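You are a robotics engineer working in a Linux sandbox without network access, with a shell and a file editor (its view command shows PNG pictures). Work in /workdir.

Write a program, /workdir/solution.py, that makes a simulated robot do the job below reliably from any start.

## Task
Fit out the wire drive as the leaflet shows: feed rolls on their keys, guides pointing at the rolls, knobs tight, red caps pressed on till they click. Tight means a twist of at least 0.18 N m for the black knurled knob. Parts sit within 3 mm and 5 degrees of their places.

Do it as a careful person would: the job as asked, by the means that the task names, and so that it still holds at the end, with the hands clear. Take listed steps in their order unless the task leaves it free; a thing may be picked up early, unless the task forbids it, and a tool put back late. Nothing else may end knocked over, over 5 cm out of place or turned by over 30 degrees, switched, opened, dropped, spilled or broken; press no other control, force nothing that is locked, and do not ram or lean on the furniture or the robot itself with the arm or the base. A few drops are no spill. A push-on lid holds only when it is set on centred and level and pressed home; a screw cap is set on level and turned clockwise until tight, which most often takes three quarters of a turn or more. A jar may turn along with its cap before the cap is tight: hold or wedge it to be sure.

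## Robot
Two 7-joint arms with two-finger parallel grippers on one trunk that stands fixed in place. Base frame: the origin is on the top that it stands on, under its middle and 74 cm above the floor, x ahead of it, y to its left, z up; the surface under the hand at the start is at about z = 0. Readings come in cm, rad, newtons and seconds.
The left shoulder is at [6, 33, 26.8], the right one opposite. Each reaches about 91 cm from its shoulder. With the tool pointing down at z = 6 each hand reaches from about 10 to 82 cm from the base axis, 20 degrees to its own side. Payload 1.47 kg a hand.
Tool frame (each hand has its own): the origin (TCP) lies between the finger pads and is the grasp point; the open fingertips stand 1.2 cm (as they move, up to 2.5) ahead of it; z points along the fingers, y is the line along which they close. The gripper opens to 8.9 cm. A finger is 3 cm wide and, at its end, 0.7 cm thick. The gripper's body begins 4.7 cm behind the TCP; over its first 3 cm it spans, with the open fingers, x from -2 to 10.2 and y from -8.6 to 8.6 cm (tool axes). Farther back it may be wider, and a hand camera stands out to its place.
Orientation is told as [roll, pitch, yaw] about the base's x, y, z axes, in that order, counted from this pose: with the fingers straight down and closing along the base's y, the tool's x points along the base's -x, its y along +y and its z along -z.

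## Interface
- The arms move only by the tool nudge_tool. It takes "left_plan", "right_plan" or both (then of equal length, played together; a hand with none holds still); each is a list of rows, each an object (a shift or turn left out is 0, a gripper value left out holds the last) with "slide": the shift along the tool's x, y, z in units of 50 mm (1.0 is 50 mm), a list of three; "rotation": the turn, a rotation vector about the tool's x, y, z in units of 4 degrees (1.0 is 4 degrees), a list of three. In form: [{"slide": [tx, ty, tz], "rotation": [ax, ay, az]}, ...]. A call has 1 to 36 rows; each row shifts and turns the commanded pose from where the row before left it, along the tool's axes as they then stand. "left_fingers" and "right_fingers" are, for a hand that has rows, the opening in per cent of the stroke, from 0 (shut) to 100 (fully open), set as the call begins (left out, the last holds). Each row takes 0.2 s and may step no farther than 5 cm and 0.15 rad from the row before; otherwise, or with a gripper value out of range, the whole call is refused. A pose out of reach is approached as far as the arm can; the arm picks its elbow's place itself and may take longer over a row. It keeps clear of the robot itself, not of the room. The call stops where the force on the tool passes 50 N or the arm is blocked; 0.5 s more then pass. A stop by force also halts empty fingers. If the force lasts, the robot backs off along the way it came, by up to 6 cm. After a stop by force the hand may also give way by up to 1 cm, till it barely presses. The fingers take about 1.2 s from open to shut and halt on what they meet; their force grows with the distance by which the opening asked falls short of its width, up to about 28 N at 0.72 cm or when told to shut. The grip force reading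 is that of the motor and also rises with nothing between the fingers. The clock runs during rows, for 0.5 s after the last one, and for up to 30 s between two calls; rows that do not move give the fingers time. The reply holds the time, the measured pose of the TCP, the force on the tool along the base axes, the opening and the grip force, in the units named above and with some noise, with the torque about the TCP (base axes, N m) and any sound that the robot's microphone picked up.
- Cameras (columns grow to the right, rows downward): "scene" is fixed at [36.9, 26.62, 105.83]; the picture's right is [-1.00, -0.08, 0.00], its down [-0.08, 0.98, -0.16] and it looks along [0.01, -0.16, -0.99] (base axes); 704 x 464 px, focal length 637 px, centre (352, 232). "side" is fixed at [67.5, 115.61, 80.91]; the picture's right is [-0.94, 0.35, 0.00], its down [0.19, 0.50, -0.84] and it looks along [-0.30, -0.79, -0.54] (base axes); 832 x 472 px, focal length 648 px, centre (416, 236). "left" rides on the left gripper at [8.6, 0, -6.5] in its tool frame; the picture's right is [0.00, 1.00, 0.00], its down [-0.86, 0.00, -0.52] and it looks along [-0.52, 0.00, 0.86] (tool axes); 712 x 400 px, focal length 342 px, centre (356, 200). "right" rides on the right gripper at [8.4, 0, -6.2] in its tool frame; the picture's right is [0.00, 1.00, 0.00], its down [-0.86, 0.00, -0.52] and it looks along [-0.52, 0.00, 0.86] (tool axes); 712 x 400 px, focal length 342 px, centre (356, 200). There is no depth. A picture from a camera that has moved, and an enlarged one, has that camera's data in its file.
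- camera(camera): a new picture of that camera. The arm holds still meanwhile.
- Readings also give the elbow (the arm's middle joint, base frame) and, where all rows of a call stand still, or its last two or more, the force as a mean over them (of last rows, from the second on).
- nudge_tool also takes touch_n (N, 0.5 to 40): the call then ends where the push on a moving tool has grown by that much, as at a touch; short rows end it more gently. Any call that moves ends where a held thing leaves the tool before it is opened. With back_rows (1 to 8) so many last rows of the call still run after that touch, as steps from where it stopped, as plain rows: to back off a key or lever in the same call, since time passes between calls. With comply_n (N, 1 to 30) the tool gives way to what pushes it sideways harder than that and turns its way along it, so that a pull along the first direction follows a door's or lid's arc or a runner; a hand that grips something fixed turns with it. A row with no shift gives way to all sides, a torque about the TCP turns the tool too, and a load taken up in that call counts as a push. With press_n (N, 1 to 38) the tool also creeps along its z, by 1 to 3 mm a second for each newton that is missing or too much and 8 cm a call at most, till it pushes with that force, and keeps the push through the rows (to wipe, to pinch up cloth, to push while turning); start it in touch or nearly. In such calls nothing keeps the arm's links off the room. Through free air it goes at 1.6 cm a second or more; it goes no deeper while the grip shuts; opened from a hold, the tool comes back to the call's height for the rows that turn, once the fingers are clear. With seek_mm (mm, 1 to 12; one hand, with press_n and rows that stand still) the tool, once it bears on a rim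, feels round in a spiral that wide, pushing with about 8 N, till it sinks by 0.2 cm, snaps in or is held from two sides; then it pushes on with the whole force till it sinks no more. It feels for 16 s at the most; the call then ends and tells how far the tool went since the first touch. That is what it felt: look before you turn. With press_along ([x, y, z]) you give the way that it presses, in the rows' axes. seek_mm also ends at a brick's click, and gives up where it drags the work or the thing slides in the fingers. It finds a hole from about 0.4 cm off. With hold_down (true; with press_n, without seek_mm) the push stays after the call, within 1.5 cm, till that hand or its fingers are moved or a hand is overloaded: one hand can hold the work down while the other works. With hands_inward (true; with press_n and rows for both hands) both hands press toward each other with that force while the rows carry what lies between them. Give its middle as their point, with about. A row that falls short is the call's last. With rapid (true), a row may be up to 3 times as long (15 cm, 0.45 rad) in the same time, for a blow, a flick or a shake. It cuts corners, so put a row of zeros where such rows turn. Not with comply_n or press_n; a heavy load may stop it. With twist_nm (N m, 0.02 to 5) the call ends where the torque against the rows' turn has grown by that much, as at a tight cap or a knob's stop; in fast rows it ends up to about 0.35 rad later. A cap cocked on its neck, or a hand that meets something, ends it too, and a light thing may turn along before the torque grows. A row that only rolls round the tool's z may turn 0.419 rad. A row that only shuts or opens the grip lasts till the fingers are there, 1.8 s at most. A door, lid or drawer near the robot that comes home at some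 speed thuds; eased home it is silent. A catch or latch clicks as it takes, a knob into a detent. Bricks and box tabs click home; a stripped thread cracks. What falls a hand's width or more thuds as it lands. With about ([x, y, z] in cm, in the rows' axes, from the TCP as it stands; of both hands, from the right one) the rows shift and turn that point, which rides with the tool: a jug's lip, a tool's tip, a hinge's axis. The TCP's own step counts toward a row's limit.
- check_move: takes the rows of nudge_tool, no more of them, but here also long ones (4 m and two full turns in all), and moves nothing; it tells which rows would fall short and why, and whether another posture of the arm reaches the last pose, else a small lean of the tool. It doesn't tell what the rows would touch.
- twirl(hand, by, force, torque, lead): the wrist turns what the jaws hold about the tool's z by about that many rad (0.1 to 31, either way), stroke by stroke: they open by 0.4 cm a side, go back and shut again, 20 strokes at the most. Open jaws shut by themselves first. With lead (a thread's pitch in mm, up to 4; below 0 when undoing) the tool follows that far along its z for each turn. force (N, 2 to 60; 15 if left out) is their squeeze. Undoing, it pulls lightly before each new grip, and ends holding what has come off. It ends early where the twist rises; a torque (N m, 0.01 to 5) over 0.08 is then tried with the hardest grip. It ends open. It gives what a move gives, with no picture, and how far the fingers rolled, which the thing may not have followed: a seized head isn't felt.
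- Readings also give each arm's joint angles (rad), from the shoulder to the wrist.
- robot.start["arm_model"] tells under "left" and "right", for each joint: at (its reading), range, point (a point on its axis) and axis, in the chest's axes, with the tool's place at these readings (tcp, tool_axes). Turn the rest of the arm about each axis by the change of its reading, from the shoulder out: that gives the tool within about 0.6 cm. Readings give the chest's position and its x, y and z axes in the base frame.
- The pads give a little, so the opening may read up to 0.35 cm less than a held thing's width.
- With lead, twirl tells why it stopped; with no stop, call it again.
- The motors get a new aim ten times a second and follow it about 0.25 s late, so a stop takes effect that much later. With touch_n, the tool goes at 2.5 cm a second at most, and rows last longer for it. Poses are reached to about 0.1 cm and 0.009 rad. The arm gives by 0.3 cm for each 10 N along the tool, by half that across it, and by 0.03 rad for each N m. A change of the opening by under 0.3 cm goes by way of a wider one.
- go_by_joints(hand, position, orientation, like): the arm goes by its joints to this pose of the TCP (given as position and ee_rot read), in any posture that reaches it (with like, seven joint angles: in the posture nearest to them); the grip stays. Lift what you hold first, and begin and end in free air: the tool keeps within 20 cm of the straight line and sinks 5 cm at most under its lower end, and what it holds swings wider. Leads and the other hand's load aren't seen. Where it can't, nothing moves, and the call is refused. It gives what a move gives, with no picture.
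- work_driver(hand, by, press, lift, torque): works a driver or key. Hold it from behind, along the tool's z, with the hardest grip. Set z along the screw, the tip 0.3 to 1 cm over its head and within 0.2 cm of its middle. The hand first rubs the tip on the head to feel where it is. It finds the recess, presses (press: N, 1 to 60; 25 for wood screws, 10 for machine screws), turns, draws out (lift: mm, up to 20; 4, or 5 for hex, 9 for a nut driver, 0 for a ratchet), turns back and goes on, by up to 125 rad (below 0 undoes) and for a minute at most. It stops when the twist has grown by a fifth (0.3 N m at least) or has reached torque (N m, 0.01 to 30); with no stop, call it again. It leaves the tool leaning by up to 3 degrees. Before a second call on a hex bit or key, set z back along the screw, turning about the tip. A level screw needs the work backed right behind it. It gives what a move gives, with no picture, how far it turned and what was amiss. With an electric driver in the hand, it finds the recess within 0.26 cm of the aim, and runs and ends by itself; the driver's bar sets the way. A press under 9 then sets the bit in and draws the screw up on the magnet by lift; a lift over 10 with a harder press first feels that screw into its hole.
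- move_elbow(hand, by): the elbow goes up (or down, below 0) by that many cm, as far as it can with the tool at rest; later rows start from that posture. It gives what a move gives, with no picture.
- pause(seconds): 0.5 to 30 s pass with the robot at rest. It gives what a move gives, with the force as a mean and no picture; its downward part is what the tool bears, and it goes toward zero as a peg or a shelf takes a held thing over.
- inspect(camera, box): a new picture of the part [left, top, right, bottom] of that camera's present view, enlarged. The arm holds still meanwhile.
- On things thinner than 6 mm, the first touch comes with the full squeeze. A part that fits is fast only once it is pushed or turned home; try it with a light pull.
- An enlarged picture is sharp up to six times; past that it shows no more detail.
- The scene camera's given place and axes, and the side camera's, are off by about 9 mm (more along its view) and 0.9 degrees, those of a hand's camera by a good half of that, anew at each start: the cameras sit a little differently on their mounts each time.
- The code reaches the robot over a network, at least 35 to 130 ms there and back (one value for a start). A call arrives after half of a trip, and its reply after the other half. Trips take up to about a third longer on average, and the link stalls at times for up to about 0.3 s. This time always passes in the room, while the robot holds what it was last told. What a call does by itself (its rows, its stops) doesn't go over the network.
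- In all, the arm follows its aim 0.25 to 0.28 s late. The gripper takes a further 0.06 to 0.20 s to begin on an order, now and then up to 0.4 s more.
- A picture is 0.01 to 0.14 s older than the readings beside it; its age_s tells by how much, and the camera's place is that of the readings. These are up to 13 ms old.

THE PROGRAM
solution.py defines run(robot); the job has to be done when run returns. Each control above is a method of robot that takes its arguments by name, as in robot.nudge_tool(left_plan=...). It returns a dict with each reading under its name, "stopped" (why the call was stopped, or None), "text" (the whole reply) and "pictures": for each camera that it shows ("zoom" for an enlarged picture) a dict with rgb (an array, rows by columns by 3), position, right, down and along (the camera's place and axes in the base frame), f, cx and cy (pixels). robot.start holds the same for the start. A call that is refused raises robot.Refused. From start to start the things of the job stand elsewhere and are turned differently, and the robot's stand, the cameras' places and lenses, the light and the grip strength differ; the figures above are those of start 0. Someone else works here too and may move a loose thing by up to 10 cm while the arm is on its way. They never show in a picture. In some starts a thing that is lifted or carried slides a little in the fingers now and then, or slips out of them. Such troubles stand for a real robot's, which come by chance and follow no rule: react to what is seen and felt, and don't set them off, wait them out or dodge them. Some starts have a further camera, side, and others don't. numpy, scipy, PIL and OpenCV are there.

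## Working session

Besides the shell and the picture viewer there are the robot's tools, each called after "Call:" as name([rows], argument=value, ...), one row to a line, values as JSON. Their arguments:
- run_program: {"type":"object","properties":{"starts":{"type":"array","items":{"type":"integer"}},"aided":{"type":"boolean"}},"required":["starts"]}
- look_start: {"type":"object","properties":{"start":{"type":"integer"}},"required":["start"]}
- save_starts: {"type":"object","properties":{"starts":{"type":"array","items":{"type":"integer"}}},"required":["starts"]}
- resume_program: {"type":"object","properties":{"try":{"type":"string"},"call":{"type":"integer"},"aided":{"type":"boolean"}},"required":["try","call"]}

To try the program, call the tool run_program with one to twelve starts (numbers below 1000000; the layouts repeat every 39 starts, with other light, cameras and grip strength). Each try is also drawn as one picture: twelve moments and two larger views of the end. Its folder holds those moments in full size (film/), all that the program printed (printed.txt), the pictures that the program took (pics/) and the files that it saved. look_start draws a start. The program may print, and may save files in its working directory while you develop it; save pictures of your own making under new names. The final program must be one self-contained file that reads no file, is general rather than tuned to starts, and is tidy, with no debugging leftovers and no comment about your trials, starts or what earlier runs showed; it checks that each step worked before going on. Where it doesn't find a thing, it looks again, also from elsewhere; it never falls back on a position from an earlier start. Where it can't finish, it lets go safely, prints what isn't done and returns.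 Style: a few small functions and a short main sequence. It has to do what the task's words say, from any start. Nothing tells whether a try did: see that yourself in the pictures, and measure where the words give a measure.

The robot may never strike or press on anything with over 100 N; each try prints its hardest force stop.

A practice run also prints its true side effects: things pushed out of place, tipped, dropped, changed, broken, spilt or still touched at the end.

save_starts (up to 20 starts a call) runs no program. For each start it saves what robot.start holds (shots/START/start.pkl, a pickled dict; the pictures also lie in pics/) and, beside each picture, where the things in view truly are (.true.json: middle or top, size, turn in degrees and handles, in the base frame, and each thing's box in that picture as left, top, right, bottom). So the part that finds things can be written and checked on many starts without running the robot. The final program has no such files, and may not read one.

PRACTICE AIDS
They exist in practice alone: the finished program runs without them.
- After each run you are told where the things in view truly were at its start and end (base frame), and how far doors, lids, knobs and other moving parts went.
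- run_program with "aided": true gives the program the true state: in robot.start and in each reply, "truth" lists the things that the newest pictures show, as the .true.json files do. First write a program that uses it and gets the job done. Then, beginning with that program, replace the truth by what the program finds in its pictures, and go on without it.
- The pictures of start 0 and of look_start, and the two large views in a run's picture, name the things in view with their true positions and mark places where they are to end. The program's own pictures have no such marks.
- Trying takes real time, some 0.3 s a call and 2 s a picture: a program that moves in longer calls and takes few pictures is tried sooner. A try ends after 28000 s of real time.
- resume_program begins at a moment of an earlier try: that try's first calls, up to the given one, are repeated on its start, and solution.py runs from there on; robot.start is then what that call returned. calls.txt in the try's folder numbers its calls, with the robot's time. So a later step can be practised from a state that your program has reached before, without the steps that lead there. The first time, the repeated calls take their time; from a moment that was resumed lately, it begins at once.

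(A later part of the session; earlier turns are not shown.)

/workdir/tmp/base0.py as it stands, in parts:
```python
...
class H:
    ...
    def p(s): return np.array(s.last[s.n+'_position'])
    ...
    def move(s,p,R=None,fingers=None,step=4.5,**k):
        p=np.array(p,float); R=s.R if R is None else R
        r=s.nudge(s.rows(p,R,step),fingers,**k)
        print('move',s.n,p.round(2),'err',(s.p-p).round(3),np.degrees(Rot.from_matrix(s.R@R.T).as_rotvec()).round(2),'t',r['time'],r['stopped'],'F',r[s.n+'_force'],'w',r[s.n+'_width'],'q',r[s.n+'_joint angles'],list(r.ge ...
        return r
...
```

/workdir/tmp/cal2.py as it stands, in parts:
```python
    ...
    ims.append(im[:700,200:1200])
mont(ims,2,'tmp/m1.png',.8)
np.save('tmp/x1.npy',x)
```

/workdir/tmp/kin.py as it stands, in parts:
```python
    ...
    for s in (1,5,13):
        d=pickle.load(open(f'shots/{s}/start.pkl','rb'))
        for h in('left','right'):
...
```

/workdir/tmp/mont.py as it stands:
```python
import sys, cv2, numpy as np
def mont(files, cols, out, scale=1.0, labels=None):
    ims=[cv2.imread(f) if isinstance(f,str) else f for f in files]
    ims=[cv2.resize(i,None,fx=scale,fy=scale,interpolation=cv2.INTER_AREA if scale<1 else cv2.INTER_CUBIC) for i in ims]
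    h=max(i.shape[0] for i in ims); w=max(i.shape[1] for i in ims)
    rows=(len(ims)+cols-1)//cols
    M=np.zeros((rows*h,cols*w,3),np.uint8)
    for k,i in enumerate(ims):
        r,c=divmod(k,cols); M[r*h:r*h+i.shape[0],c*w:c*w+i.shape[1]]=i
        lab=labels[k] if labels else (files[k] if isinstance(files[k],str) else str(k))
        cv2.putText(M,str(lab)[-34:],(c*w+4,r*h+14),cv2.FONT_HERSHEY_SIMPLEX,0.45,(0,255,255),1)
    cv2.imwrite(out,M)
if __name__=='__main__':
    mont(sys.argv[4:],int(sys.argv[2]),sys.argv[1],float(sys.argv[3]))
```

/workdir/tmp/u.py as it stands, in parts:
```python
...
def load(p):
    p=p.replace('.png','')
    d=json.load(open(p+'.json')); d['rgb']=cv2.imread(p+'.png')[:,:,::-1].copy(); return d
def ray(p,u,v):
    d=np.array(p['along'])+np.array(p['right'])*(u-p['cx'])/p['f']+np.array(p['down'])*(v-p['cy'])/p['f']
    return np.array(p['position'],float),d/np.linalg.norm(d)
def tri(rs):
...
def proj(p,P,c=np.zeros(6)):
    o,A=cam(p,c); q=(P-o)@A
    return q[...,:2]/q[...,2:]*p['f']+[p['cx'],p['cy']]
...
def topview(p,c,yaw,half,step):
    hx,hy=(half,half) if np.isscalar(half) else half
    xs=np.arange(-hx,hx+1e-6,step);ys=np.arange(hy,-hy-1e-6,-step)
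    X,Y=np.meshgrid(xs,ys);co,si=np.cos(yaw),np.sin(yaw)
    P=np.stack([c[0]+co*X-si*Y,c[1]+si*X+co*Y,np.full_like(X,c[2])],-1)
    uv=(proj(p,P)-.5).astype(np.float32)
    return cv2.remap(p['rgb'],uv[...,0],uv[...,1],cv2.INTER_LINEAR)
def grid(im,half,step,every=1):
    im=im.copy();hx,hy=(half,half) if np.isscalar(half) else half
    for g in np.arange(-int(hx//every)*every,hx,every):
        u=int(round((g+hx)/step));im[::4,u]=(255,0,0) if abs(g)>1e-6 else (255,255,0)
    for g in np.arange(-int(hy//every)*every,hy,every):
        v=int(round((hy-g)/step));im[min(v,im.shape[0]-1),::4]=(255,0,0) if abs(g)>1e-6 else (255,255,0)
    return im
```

Call:
run_program(starts=[0])

```text
start 0: the program crashed; ended at 49 s after 54 calls; force stops 0; side effects: pressed on wallx+ with the arm or base; picture: runs/007_start0/film.png
truly, at the start (base frame, cm): silver feed roll middle [33.3, 35.2, 0.6], turned 143.0 degrees; black pressure roll middle [46.7, 25.5, 0.6], turned -168.0 degrees; silver feed roll middle [42.2, 35.3, 0.6], turned 86.0 degrees; black pressure roll middle [58.0, 29.3, 0.6], turned -54.0 degrees; yellow bridge middle [26.6, 26.4, 0.5], turned -156.0 degrees; green inlet guide middle [30.9, -0.9, 1.8], turned 163.0 degrees; white double guide middle [33.8, -8.0, 1.8], turned -144.0 degrees; brass outlet guide middle [10.3, 2.4, 1.8], turned 40.0 degrees; black knurled knob middle [13.3, 15.2, 1.3], turned -151.0 degrees; red axle cap middle [13.2, -0.7, 0.8], turned -137.0 degrees; black knurled knob middle [21.3, 9.6, 1.3], turned -8.0 degrees; red axle cap middle [16.7, -17.8, 0.8], turned -129.0 degrees; leaflet middle [60.4, 3.7, 13.3], turned -135.0 degrees
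truly, at the end (base frame, cm): silver feed roll middle [33.3, 35.2, 0.6], turned 143.0 degrees; black pressure roll middle [46.7, 25.5, 0.6], turned -168.0 degrees; silver feed roll middle [42.2, 35.3, 0.6], turned 86.0 degrees; black pressure roll middle [58.0, 29.3, 0.6], turned -54.0 degrees; yellow bridge middle [26.6, 26.4, 0.5], turned -156.0 degrees; green inlet guide middle [30.9, -0.9, 1.8], turned 163.0 degrees; white double guide middle [33.8, -8.0, 1.8], turned -144.0 degrees; brass outlet guide middle [10.3, 2.4, 1.8], turned 40.0 degrees; black knurled knob middle [13.3, 15.2, 1.3], turned -151.0 degrees; red axle cap middle [13.2, -0.7, 0.8], turned -137.0 degrees; black knurled knob middle [21.3, 9.6, 1.3], turned -8.0 degrees; red axle cap middle [16.7, -17.8, 0.8], turned -129.0 degrees; leaflet middle [60.4, 3.7, 13.3], turned -135.0 degrees
1, -3.063] []
   still [19.15, -9.83, 14.63] [-0.004, 0.204, 2.325] 38.4
move right [17.73  5.51 11.27] err [  1.086 -14.471   3.339] [-34.39 -23.16  16.45] t 39.3 None F [-0.2, 0.2, -0.5] w 8.86 q [-0.162, 2.053, 2.192, 2.597, -1.292, 2.468, -3.058] []
   still [18.81, -8.96, 14.61] [-0.009, 0.169, 2.302] 40.2
move right [24. -5. 20.] err [-0.13  0.02 -0.09] [0.08 0.1  0.11] t 41.5 None F [0.4, 0.8, -1.2] w 8.86 q [-0.283, 1.857, 2.243, 2.395, -1.251, 2.229, -3.019] []
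move right [22.5  -0.98 12.  ] err [ 0.643 -2.295  4.466] [  7.84   5.46 -11.28] t 42.5 None F [0.0, 0.9, 0.0] w 8.86 q [-0.005, 2.056, 2.276, 2.367, -1.45, 2.531, -3.061] []
   still [23.1, -3.27, 16.45] [-0.016, 0.138, 2.15] 43.4
move right [27.58 -6.13 10.41] err [-4.479  2.86   6.043] [-23.52 -20.02 -11.29] t 44.3 None F [0.3, 0.0, 0.5] w 8.86 q [-0.002, 2.054, 2.274, 2.367, -1.45, 2.531, -3.058] []
   still [23.1, -3.27, 16.45] [-0.014, 0.138, 2.15] 45.2
move right [ 30. -18.  16.] err [-6.55 13.65  0.46] [-5.96 -4.16  7.95] t 46.6 None F [0.4, 0.2, 0.1] w 0.58 q [-0.058, 2.054, 2.269, 2.395, -1.426, 2.512, -3.061] []
move right [23.45 -4.35 18.  ] err [-0.08 -0.06 -0.03] [ 0.06 -0.1   0.01] t 47.4 None F [-0.3, 0.2, -0.3] w 0.0 q [-0.082, 1.967, 2.267, 2.372, -1.358, 2.457, -3.053] []
move right [ 30. -18.  18.] err [-5.32 10.94  0.1 ] [ 0.16  0.17 -0.47] t 48.2 None F [0.1, 0.3, -0.3] w 0.0 q [-0.099, 2.058, 2.344, 2.412, -1.347, 2.557, -3.06] []
move right [ 30.  -18.    3.5] err [-5.32 10.74 14.37] [-5.98 -4.13  7.43] t 48.9 None F [0.2, 0.2, -0.1] w 0.0 q [-0.106, 2.063, 2.339, 2.419, -1.349, 2.559, -3.061] []
Traceback (most recent call last):
  File "solution.py", line 82, in run
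    h.move([*p,z+1.5],step=.1,touch_n=3);print(h.last['text'][:300]);settle(h,3);print(h.last['right_force']);h.pic()
    ~~~~~~^^^^^^^^^^^^^^^^^^^^^^^^^^^^^^
  File "solution.py", line 28, in move
    r=s.nudge(s.rows(p,R,step),fingers,**k)
  File "solution.py", line 24, in nudge
    s.last=s.r.nudge_tool(**a,**k)
           ~~~~~~~~~~~~~~^^^^^^^^^
Refused: the rows must be a list of 1 to 36 entries
```

```bash
mkdir -p /workdir/src; cd /workdir; cat > tmp/armfit.py <<'E'
import sys; sys.path.insert(0,'tmp')
from u import *
from mont import mont
import pickle
def frames(start,hand,q):
    """link frames: maps zero-configuration coordinates (from the foot) to base"""
    sg=-1 if hand=='left' else 1
    foot=np.array([6,-33*sg,0.])
    P=np.array([[0,0,26.8],[0,0,26.8],[0,0,56.1],[5.25,0,56.1],[-2.5,0,90.35],[-2.5,0,90.35],[-10.1,0,100.05]])
    A=[[0,0,sg],[0,1,0]]*3+[[0,0,sg]]
    R=np.eye(3);t=foot.copy();F=[(R,t)]
    for i in range(7):
        Ri=Rot.from_rotvec(np.array(A[i])*q[i]).as_matrix();t=t+R@(P[i]-Ri@P[i]);R=R@Ri;F.append((R,t))
    return F
exec(open('tmp/balls.py').read())
ims=[]
for s,c in eval(sys.argv[1]):
    d=pickle.load(open(f'shots/{s}/start.pkl','rb'));p=d['pictures'][c];p['position']=np.array(p['position'])
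    im=p['rgb'][:,:,::-1].copy()
    for h in('left','right'):
        F=frames(d,h,d[h+'_joint angles'])
        for link,a,b,r in CAPS:
            for t in np.linspace(0,1,1+int(np.ceil(np.linalg.norm(np.subtract(a,b))/4))):
                P=F[link][0]@(np.array(a)*(1-t)+np.array(b)*t)+F[link][1]
                z=(P-p['position'])@p['along']
                if z>10: cv2.circle(im,tuple(proj(p,P).astype(int)),int(r*p['f']/z),[(255,0,0),(0,0,255),(0,160,0)][link%3],1)
    for P,Q in POLE:
        cv2.line(im,tuple(proj(p,np.array(P)).astype(int)),tuple(proj(p,np.array(Q)).astype(int)),(0,255,255),1)
    ims.append(im)
mont(ims,2,'tmp/m1.png')
E
cat > tmp/balls.py <<'E'
CAPS=[(0,(0,0,2),(0,0,26.8),5),(2,(0,0,26.8),(0,7,26.8),5),(2,(0,7,26.8),(0,0,46),5),(3,(0,0,46),(5.25,0,56.1),5),(4,(5.25,0,56.1),(5.25,6,56.1),4.5),(4,(5.25,6,56.1),(-2.5,0,72),4.5),(5,(-2.5,0,72),(-2.5,5,90.35),4),(6,(-2.5,0,90.35),(-10.1,0,90.35),4.2),(6,(-10.1,0,88),(-10.1,0,100),4.2)]
a=np.linspace(0,2*np.pi,25)
POLE=[((0,0,0),(0,0,70))]+[((4.5*np.cos(u),4.5*np.sin(u),z),(4.5*np.cos(v),4.5*np.sin(v),z)) for u,v in zip(a,a[1:]) for z in(0,)]
b=[(4,-3,11),(4,3,11),(-11,3,11),(-11,-3,11)]
POLE+=list(zip(b,b[1:]+b[:1]))
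E
python3 tmp/armfit.py "[(1,'side'),(14,'side'),(4,'scene'),(13,'scene'),(16,'side'),(5,'side')]"
```

```text
(no output)
```

View /workdir/tmp/m1.png

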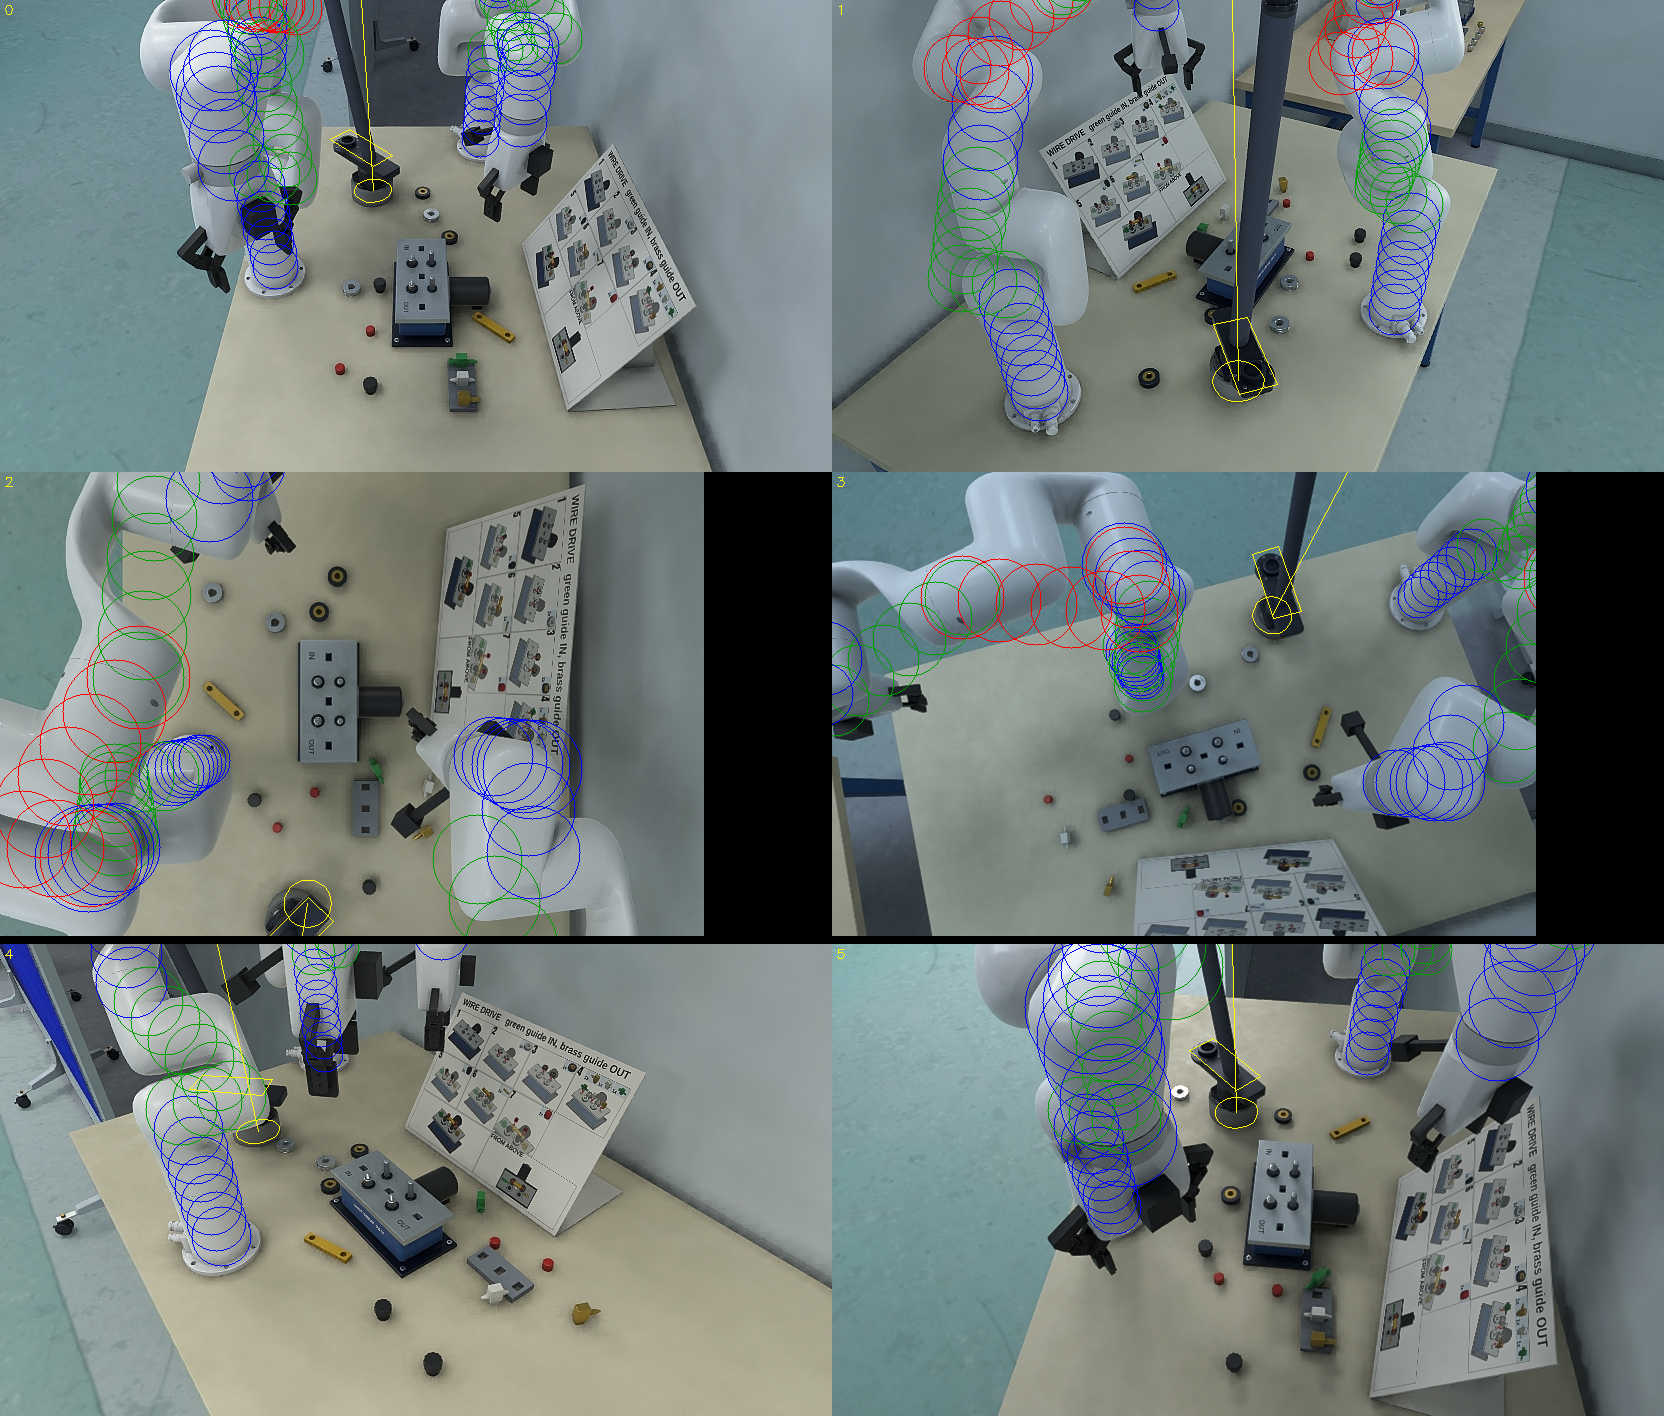

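```bash
cd /workdir; cat > tmp/balls.py <<'E'
CAPS=[(0,(0,0,2),(0,0,26.8),5),(2,(0,0,26.8),(0,9,26.8),5),(2,(0,9,26.8),(0,9,39),4.5),(2,(0,9,39),(0,0,40),5),(2,(0,0,40),(0,0,47),5),(3,(0,0,47),(5.25,0,56.1),5),(4,(5.25,0,56.1),(5.25,-8.5,56.1),4.5),(4,(5.25,-8.5,56.1),(-2.5,-8.5,67),4.3),(4,(-2.5,-8.5,67),(-2.5,0,68),4.5),(5,(-2.5,0,68),(-2.5,0,77),4.5),(5,(-2.5,0,77),(-2.5,-6.5,84),3),(5,(-2.5,-6.5,84),(-2.5,-5,90.35),4),(6,(-2.5,0,90.35),(-10.1,0,90.35),4.2),(6,(-10.1,0,87),(-10.1,0,100),4.2)]
a=np.linspace(0,2*np.pi,25)
POLE=[((-1,0,11),(-15,0,70))]+[((-1+4.8*np.cos(u),4.8*np.sin(u),z),(-1+4.8*np.cos(v),4.8*np.sin(v),z)) for u,v in zip(a,a[1:]) for z in(0,4.5)]
b=[(6,-3,11),(6,3,11),(-10,3,11),(-10,-3,11)]
POLE+=list(zip(b,b[1:]+b[:1]))
E
sed -i "s/P=F\[link\]\[0\]@(np.array(a)\*(1-t)+np.array(b)\*t)/P=F[link][0]@((np.array(a)*(1-t)+np.array(b)*t)*[1,1 if h=='right' else -1,1])/" tmp/armfit.py
python3 tmp/armfit.py "[(2,'side'),(14,'side'),(4,'scene'),(13,'scene'),(11,'scene'),(9,'scene')]"
```

```text
(no output)
```

View /workdir/tmp/m1.png

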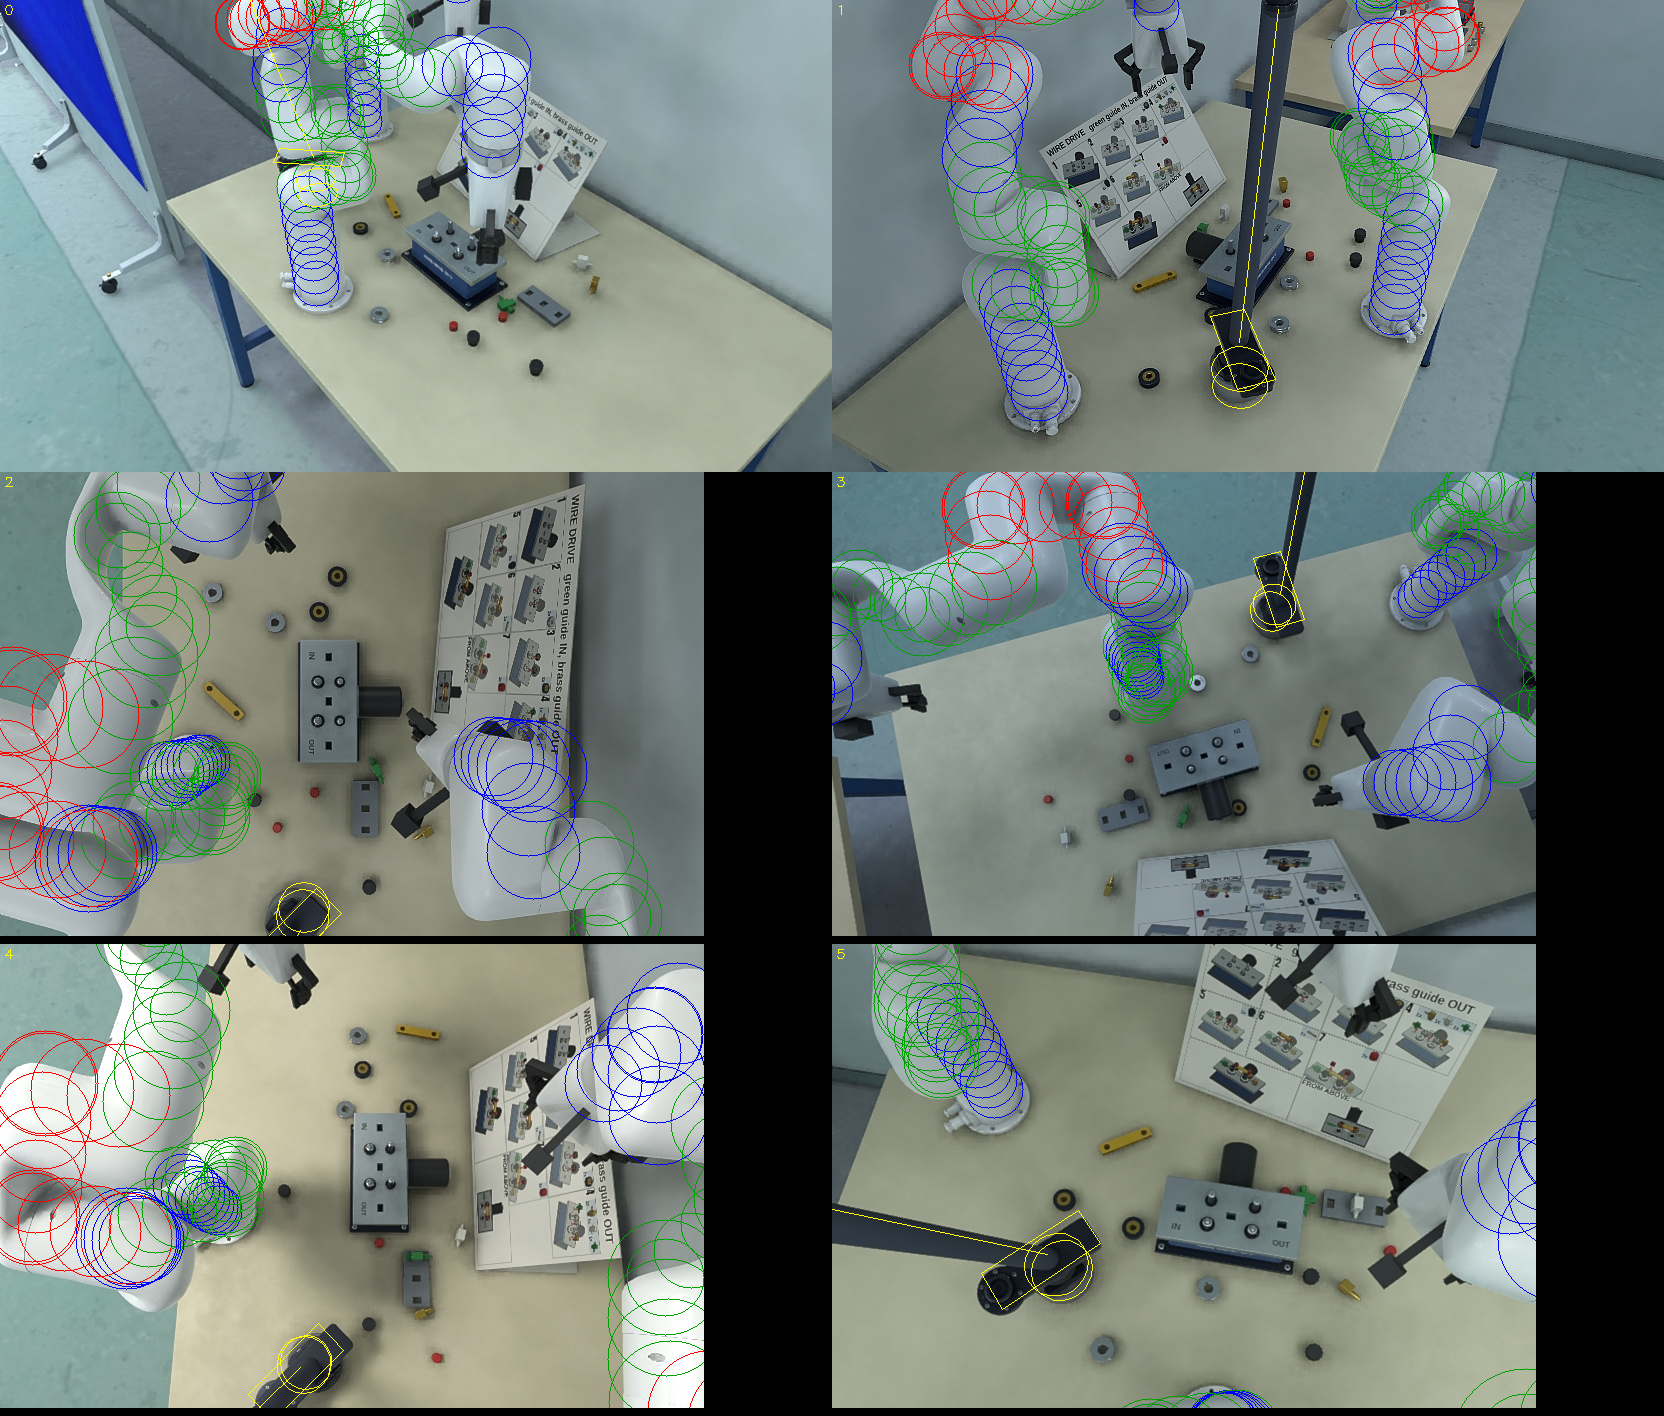

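```bash
cd /workdir; python3 - <<'E'
import sys; sys.path.insert(0,'tmp')
from u import *
from mont import mont
import pickle
D=pickle.load(open('tmp/drives.pkl','rb'))
ims=[];S=[2,3,8,9,12,17,21,23,24,29,33,34]
for s in S:
    pos,yaw=D[s];p=load(f'shots/{s}/pics/000_side')
    ims.append(grid(topview(p,[*pos[:2],0],yaw,(70,60),.3),(70,60),.3,10)[:,:,::-1])
mont(ims,4,'tmp/m1.png',labels=[str(s) for s in S])
for s in D:
    d=pickle.load(open(f'shots/{s}/start.pkl','rb'));pos,yaw=D[s]
    f=lambda v:Rot.from_euler('z',-yaw).apply(np.array(v)-pos)[:2].round().astype(int).tolist()
    print(s,f(d['left_position']),f(d['right_position']),f([6,33,0]),f([6,-33,0]),end=' | ')
E
```

```text
0 [-22, -14] [3, 21] [8, -32] [54, 16] | 1 [2, 13] [26, -25] [-55, 15] [-9, -32] | 2 [-16, 13] [23, -17] [-59, 20] [-13, -27] | 3 [-12, 22] [3, -4] [-54, 18] [-8, -29] | 4 [-26, -9] [6, 18] [11, -23] [57, 24] | 5 [10, 19] [28, -14] [-43, 17] [2, -30] | 6 [-28, -16] [4, 14] [7, -30] [53, 18] | 7 [-22, 14] [28, 4] [-55, -25] [11, -28] | 8 [-20, 16] [27, 10] [-53, -25] [13, -23] | 9 [9, 22] [22, -6] [-43, 18] [3, -30] | 10 [-15, 14] [18, -12] [-59, 22] [-13, -25] | 11 [-19, -17] [4, 21] [8, -32] [54, 16] | 12 [-18, 9] [28, 4] [-59, -22] [7, -24] | 13 [-21, 11] [49, -18] [-57, -23] [9, -21] | 14 [7, 22] [35, -11] [-44, 17] [2, -31] | 15 [-18, 15] [22, 6] [-54, -24] [11, -26] | 16 [-8, 17] [8, -12] [-59, 23] [-13, -25] | 17 [-5, 24] [25, -10] [-57, 20] [-11, -27] | 18 [-13, -14] [7, 16] [13, -25] [59, 23] | 19 [-10, 21] [25, -17] [-58, 22] [-12, -25] | 20 [-12, 7] [27, -19] [-55, 14] [-9, -33] | 21 [-25, 18] [45, -7] [-58, -24] [8, -21] | 22 [-18, 22] [26, 16] [-54, -17] [12, -19] | 23 [-9, 20] [22, -20] [-57, 22] [-11, -26] | 24 [-15, 15] [19, -13] [-58, 23] [-12, -24] | 25 [-15, 6] [26, 11] [-54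, -18] [12, -20] | 26 [-20, -14] [8, 22] [11, -23] [57, 25] | 27 [-5, 15] [24, -22] [-53, 17] [-7, -30] | 28 [-22, 6] [50, -24] [-56, -28] [10, -26] | 29 [-24, 14] [14, 5] [-58, -28] [8, -25] | 30 [-19, -13] [0, 26] [9, -31] [54, 16] | 31 [3, 12] [19, -10] [-46, 16] [0, -31] | 32 [-26, -8] [14, 14] [12, -25] [58, 23] | 33 [-21, 0] [31, 6] [-57, -24] [9, -27] | 34 [-16, 0] [20, 5] [-52, -27] [14, -25] | 36 [-24, 9] [21, 12] [-60, -23] [6, -26] | 37 [-17, 15] [12, 4] [-52, -27] [14, -24] | 38 [-25, 12] [49, -25] [-57, -29] [9, -27] | 
```

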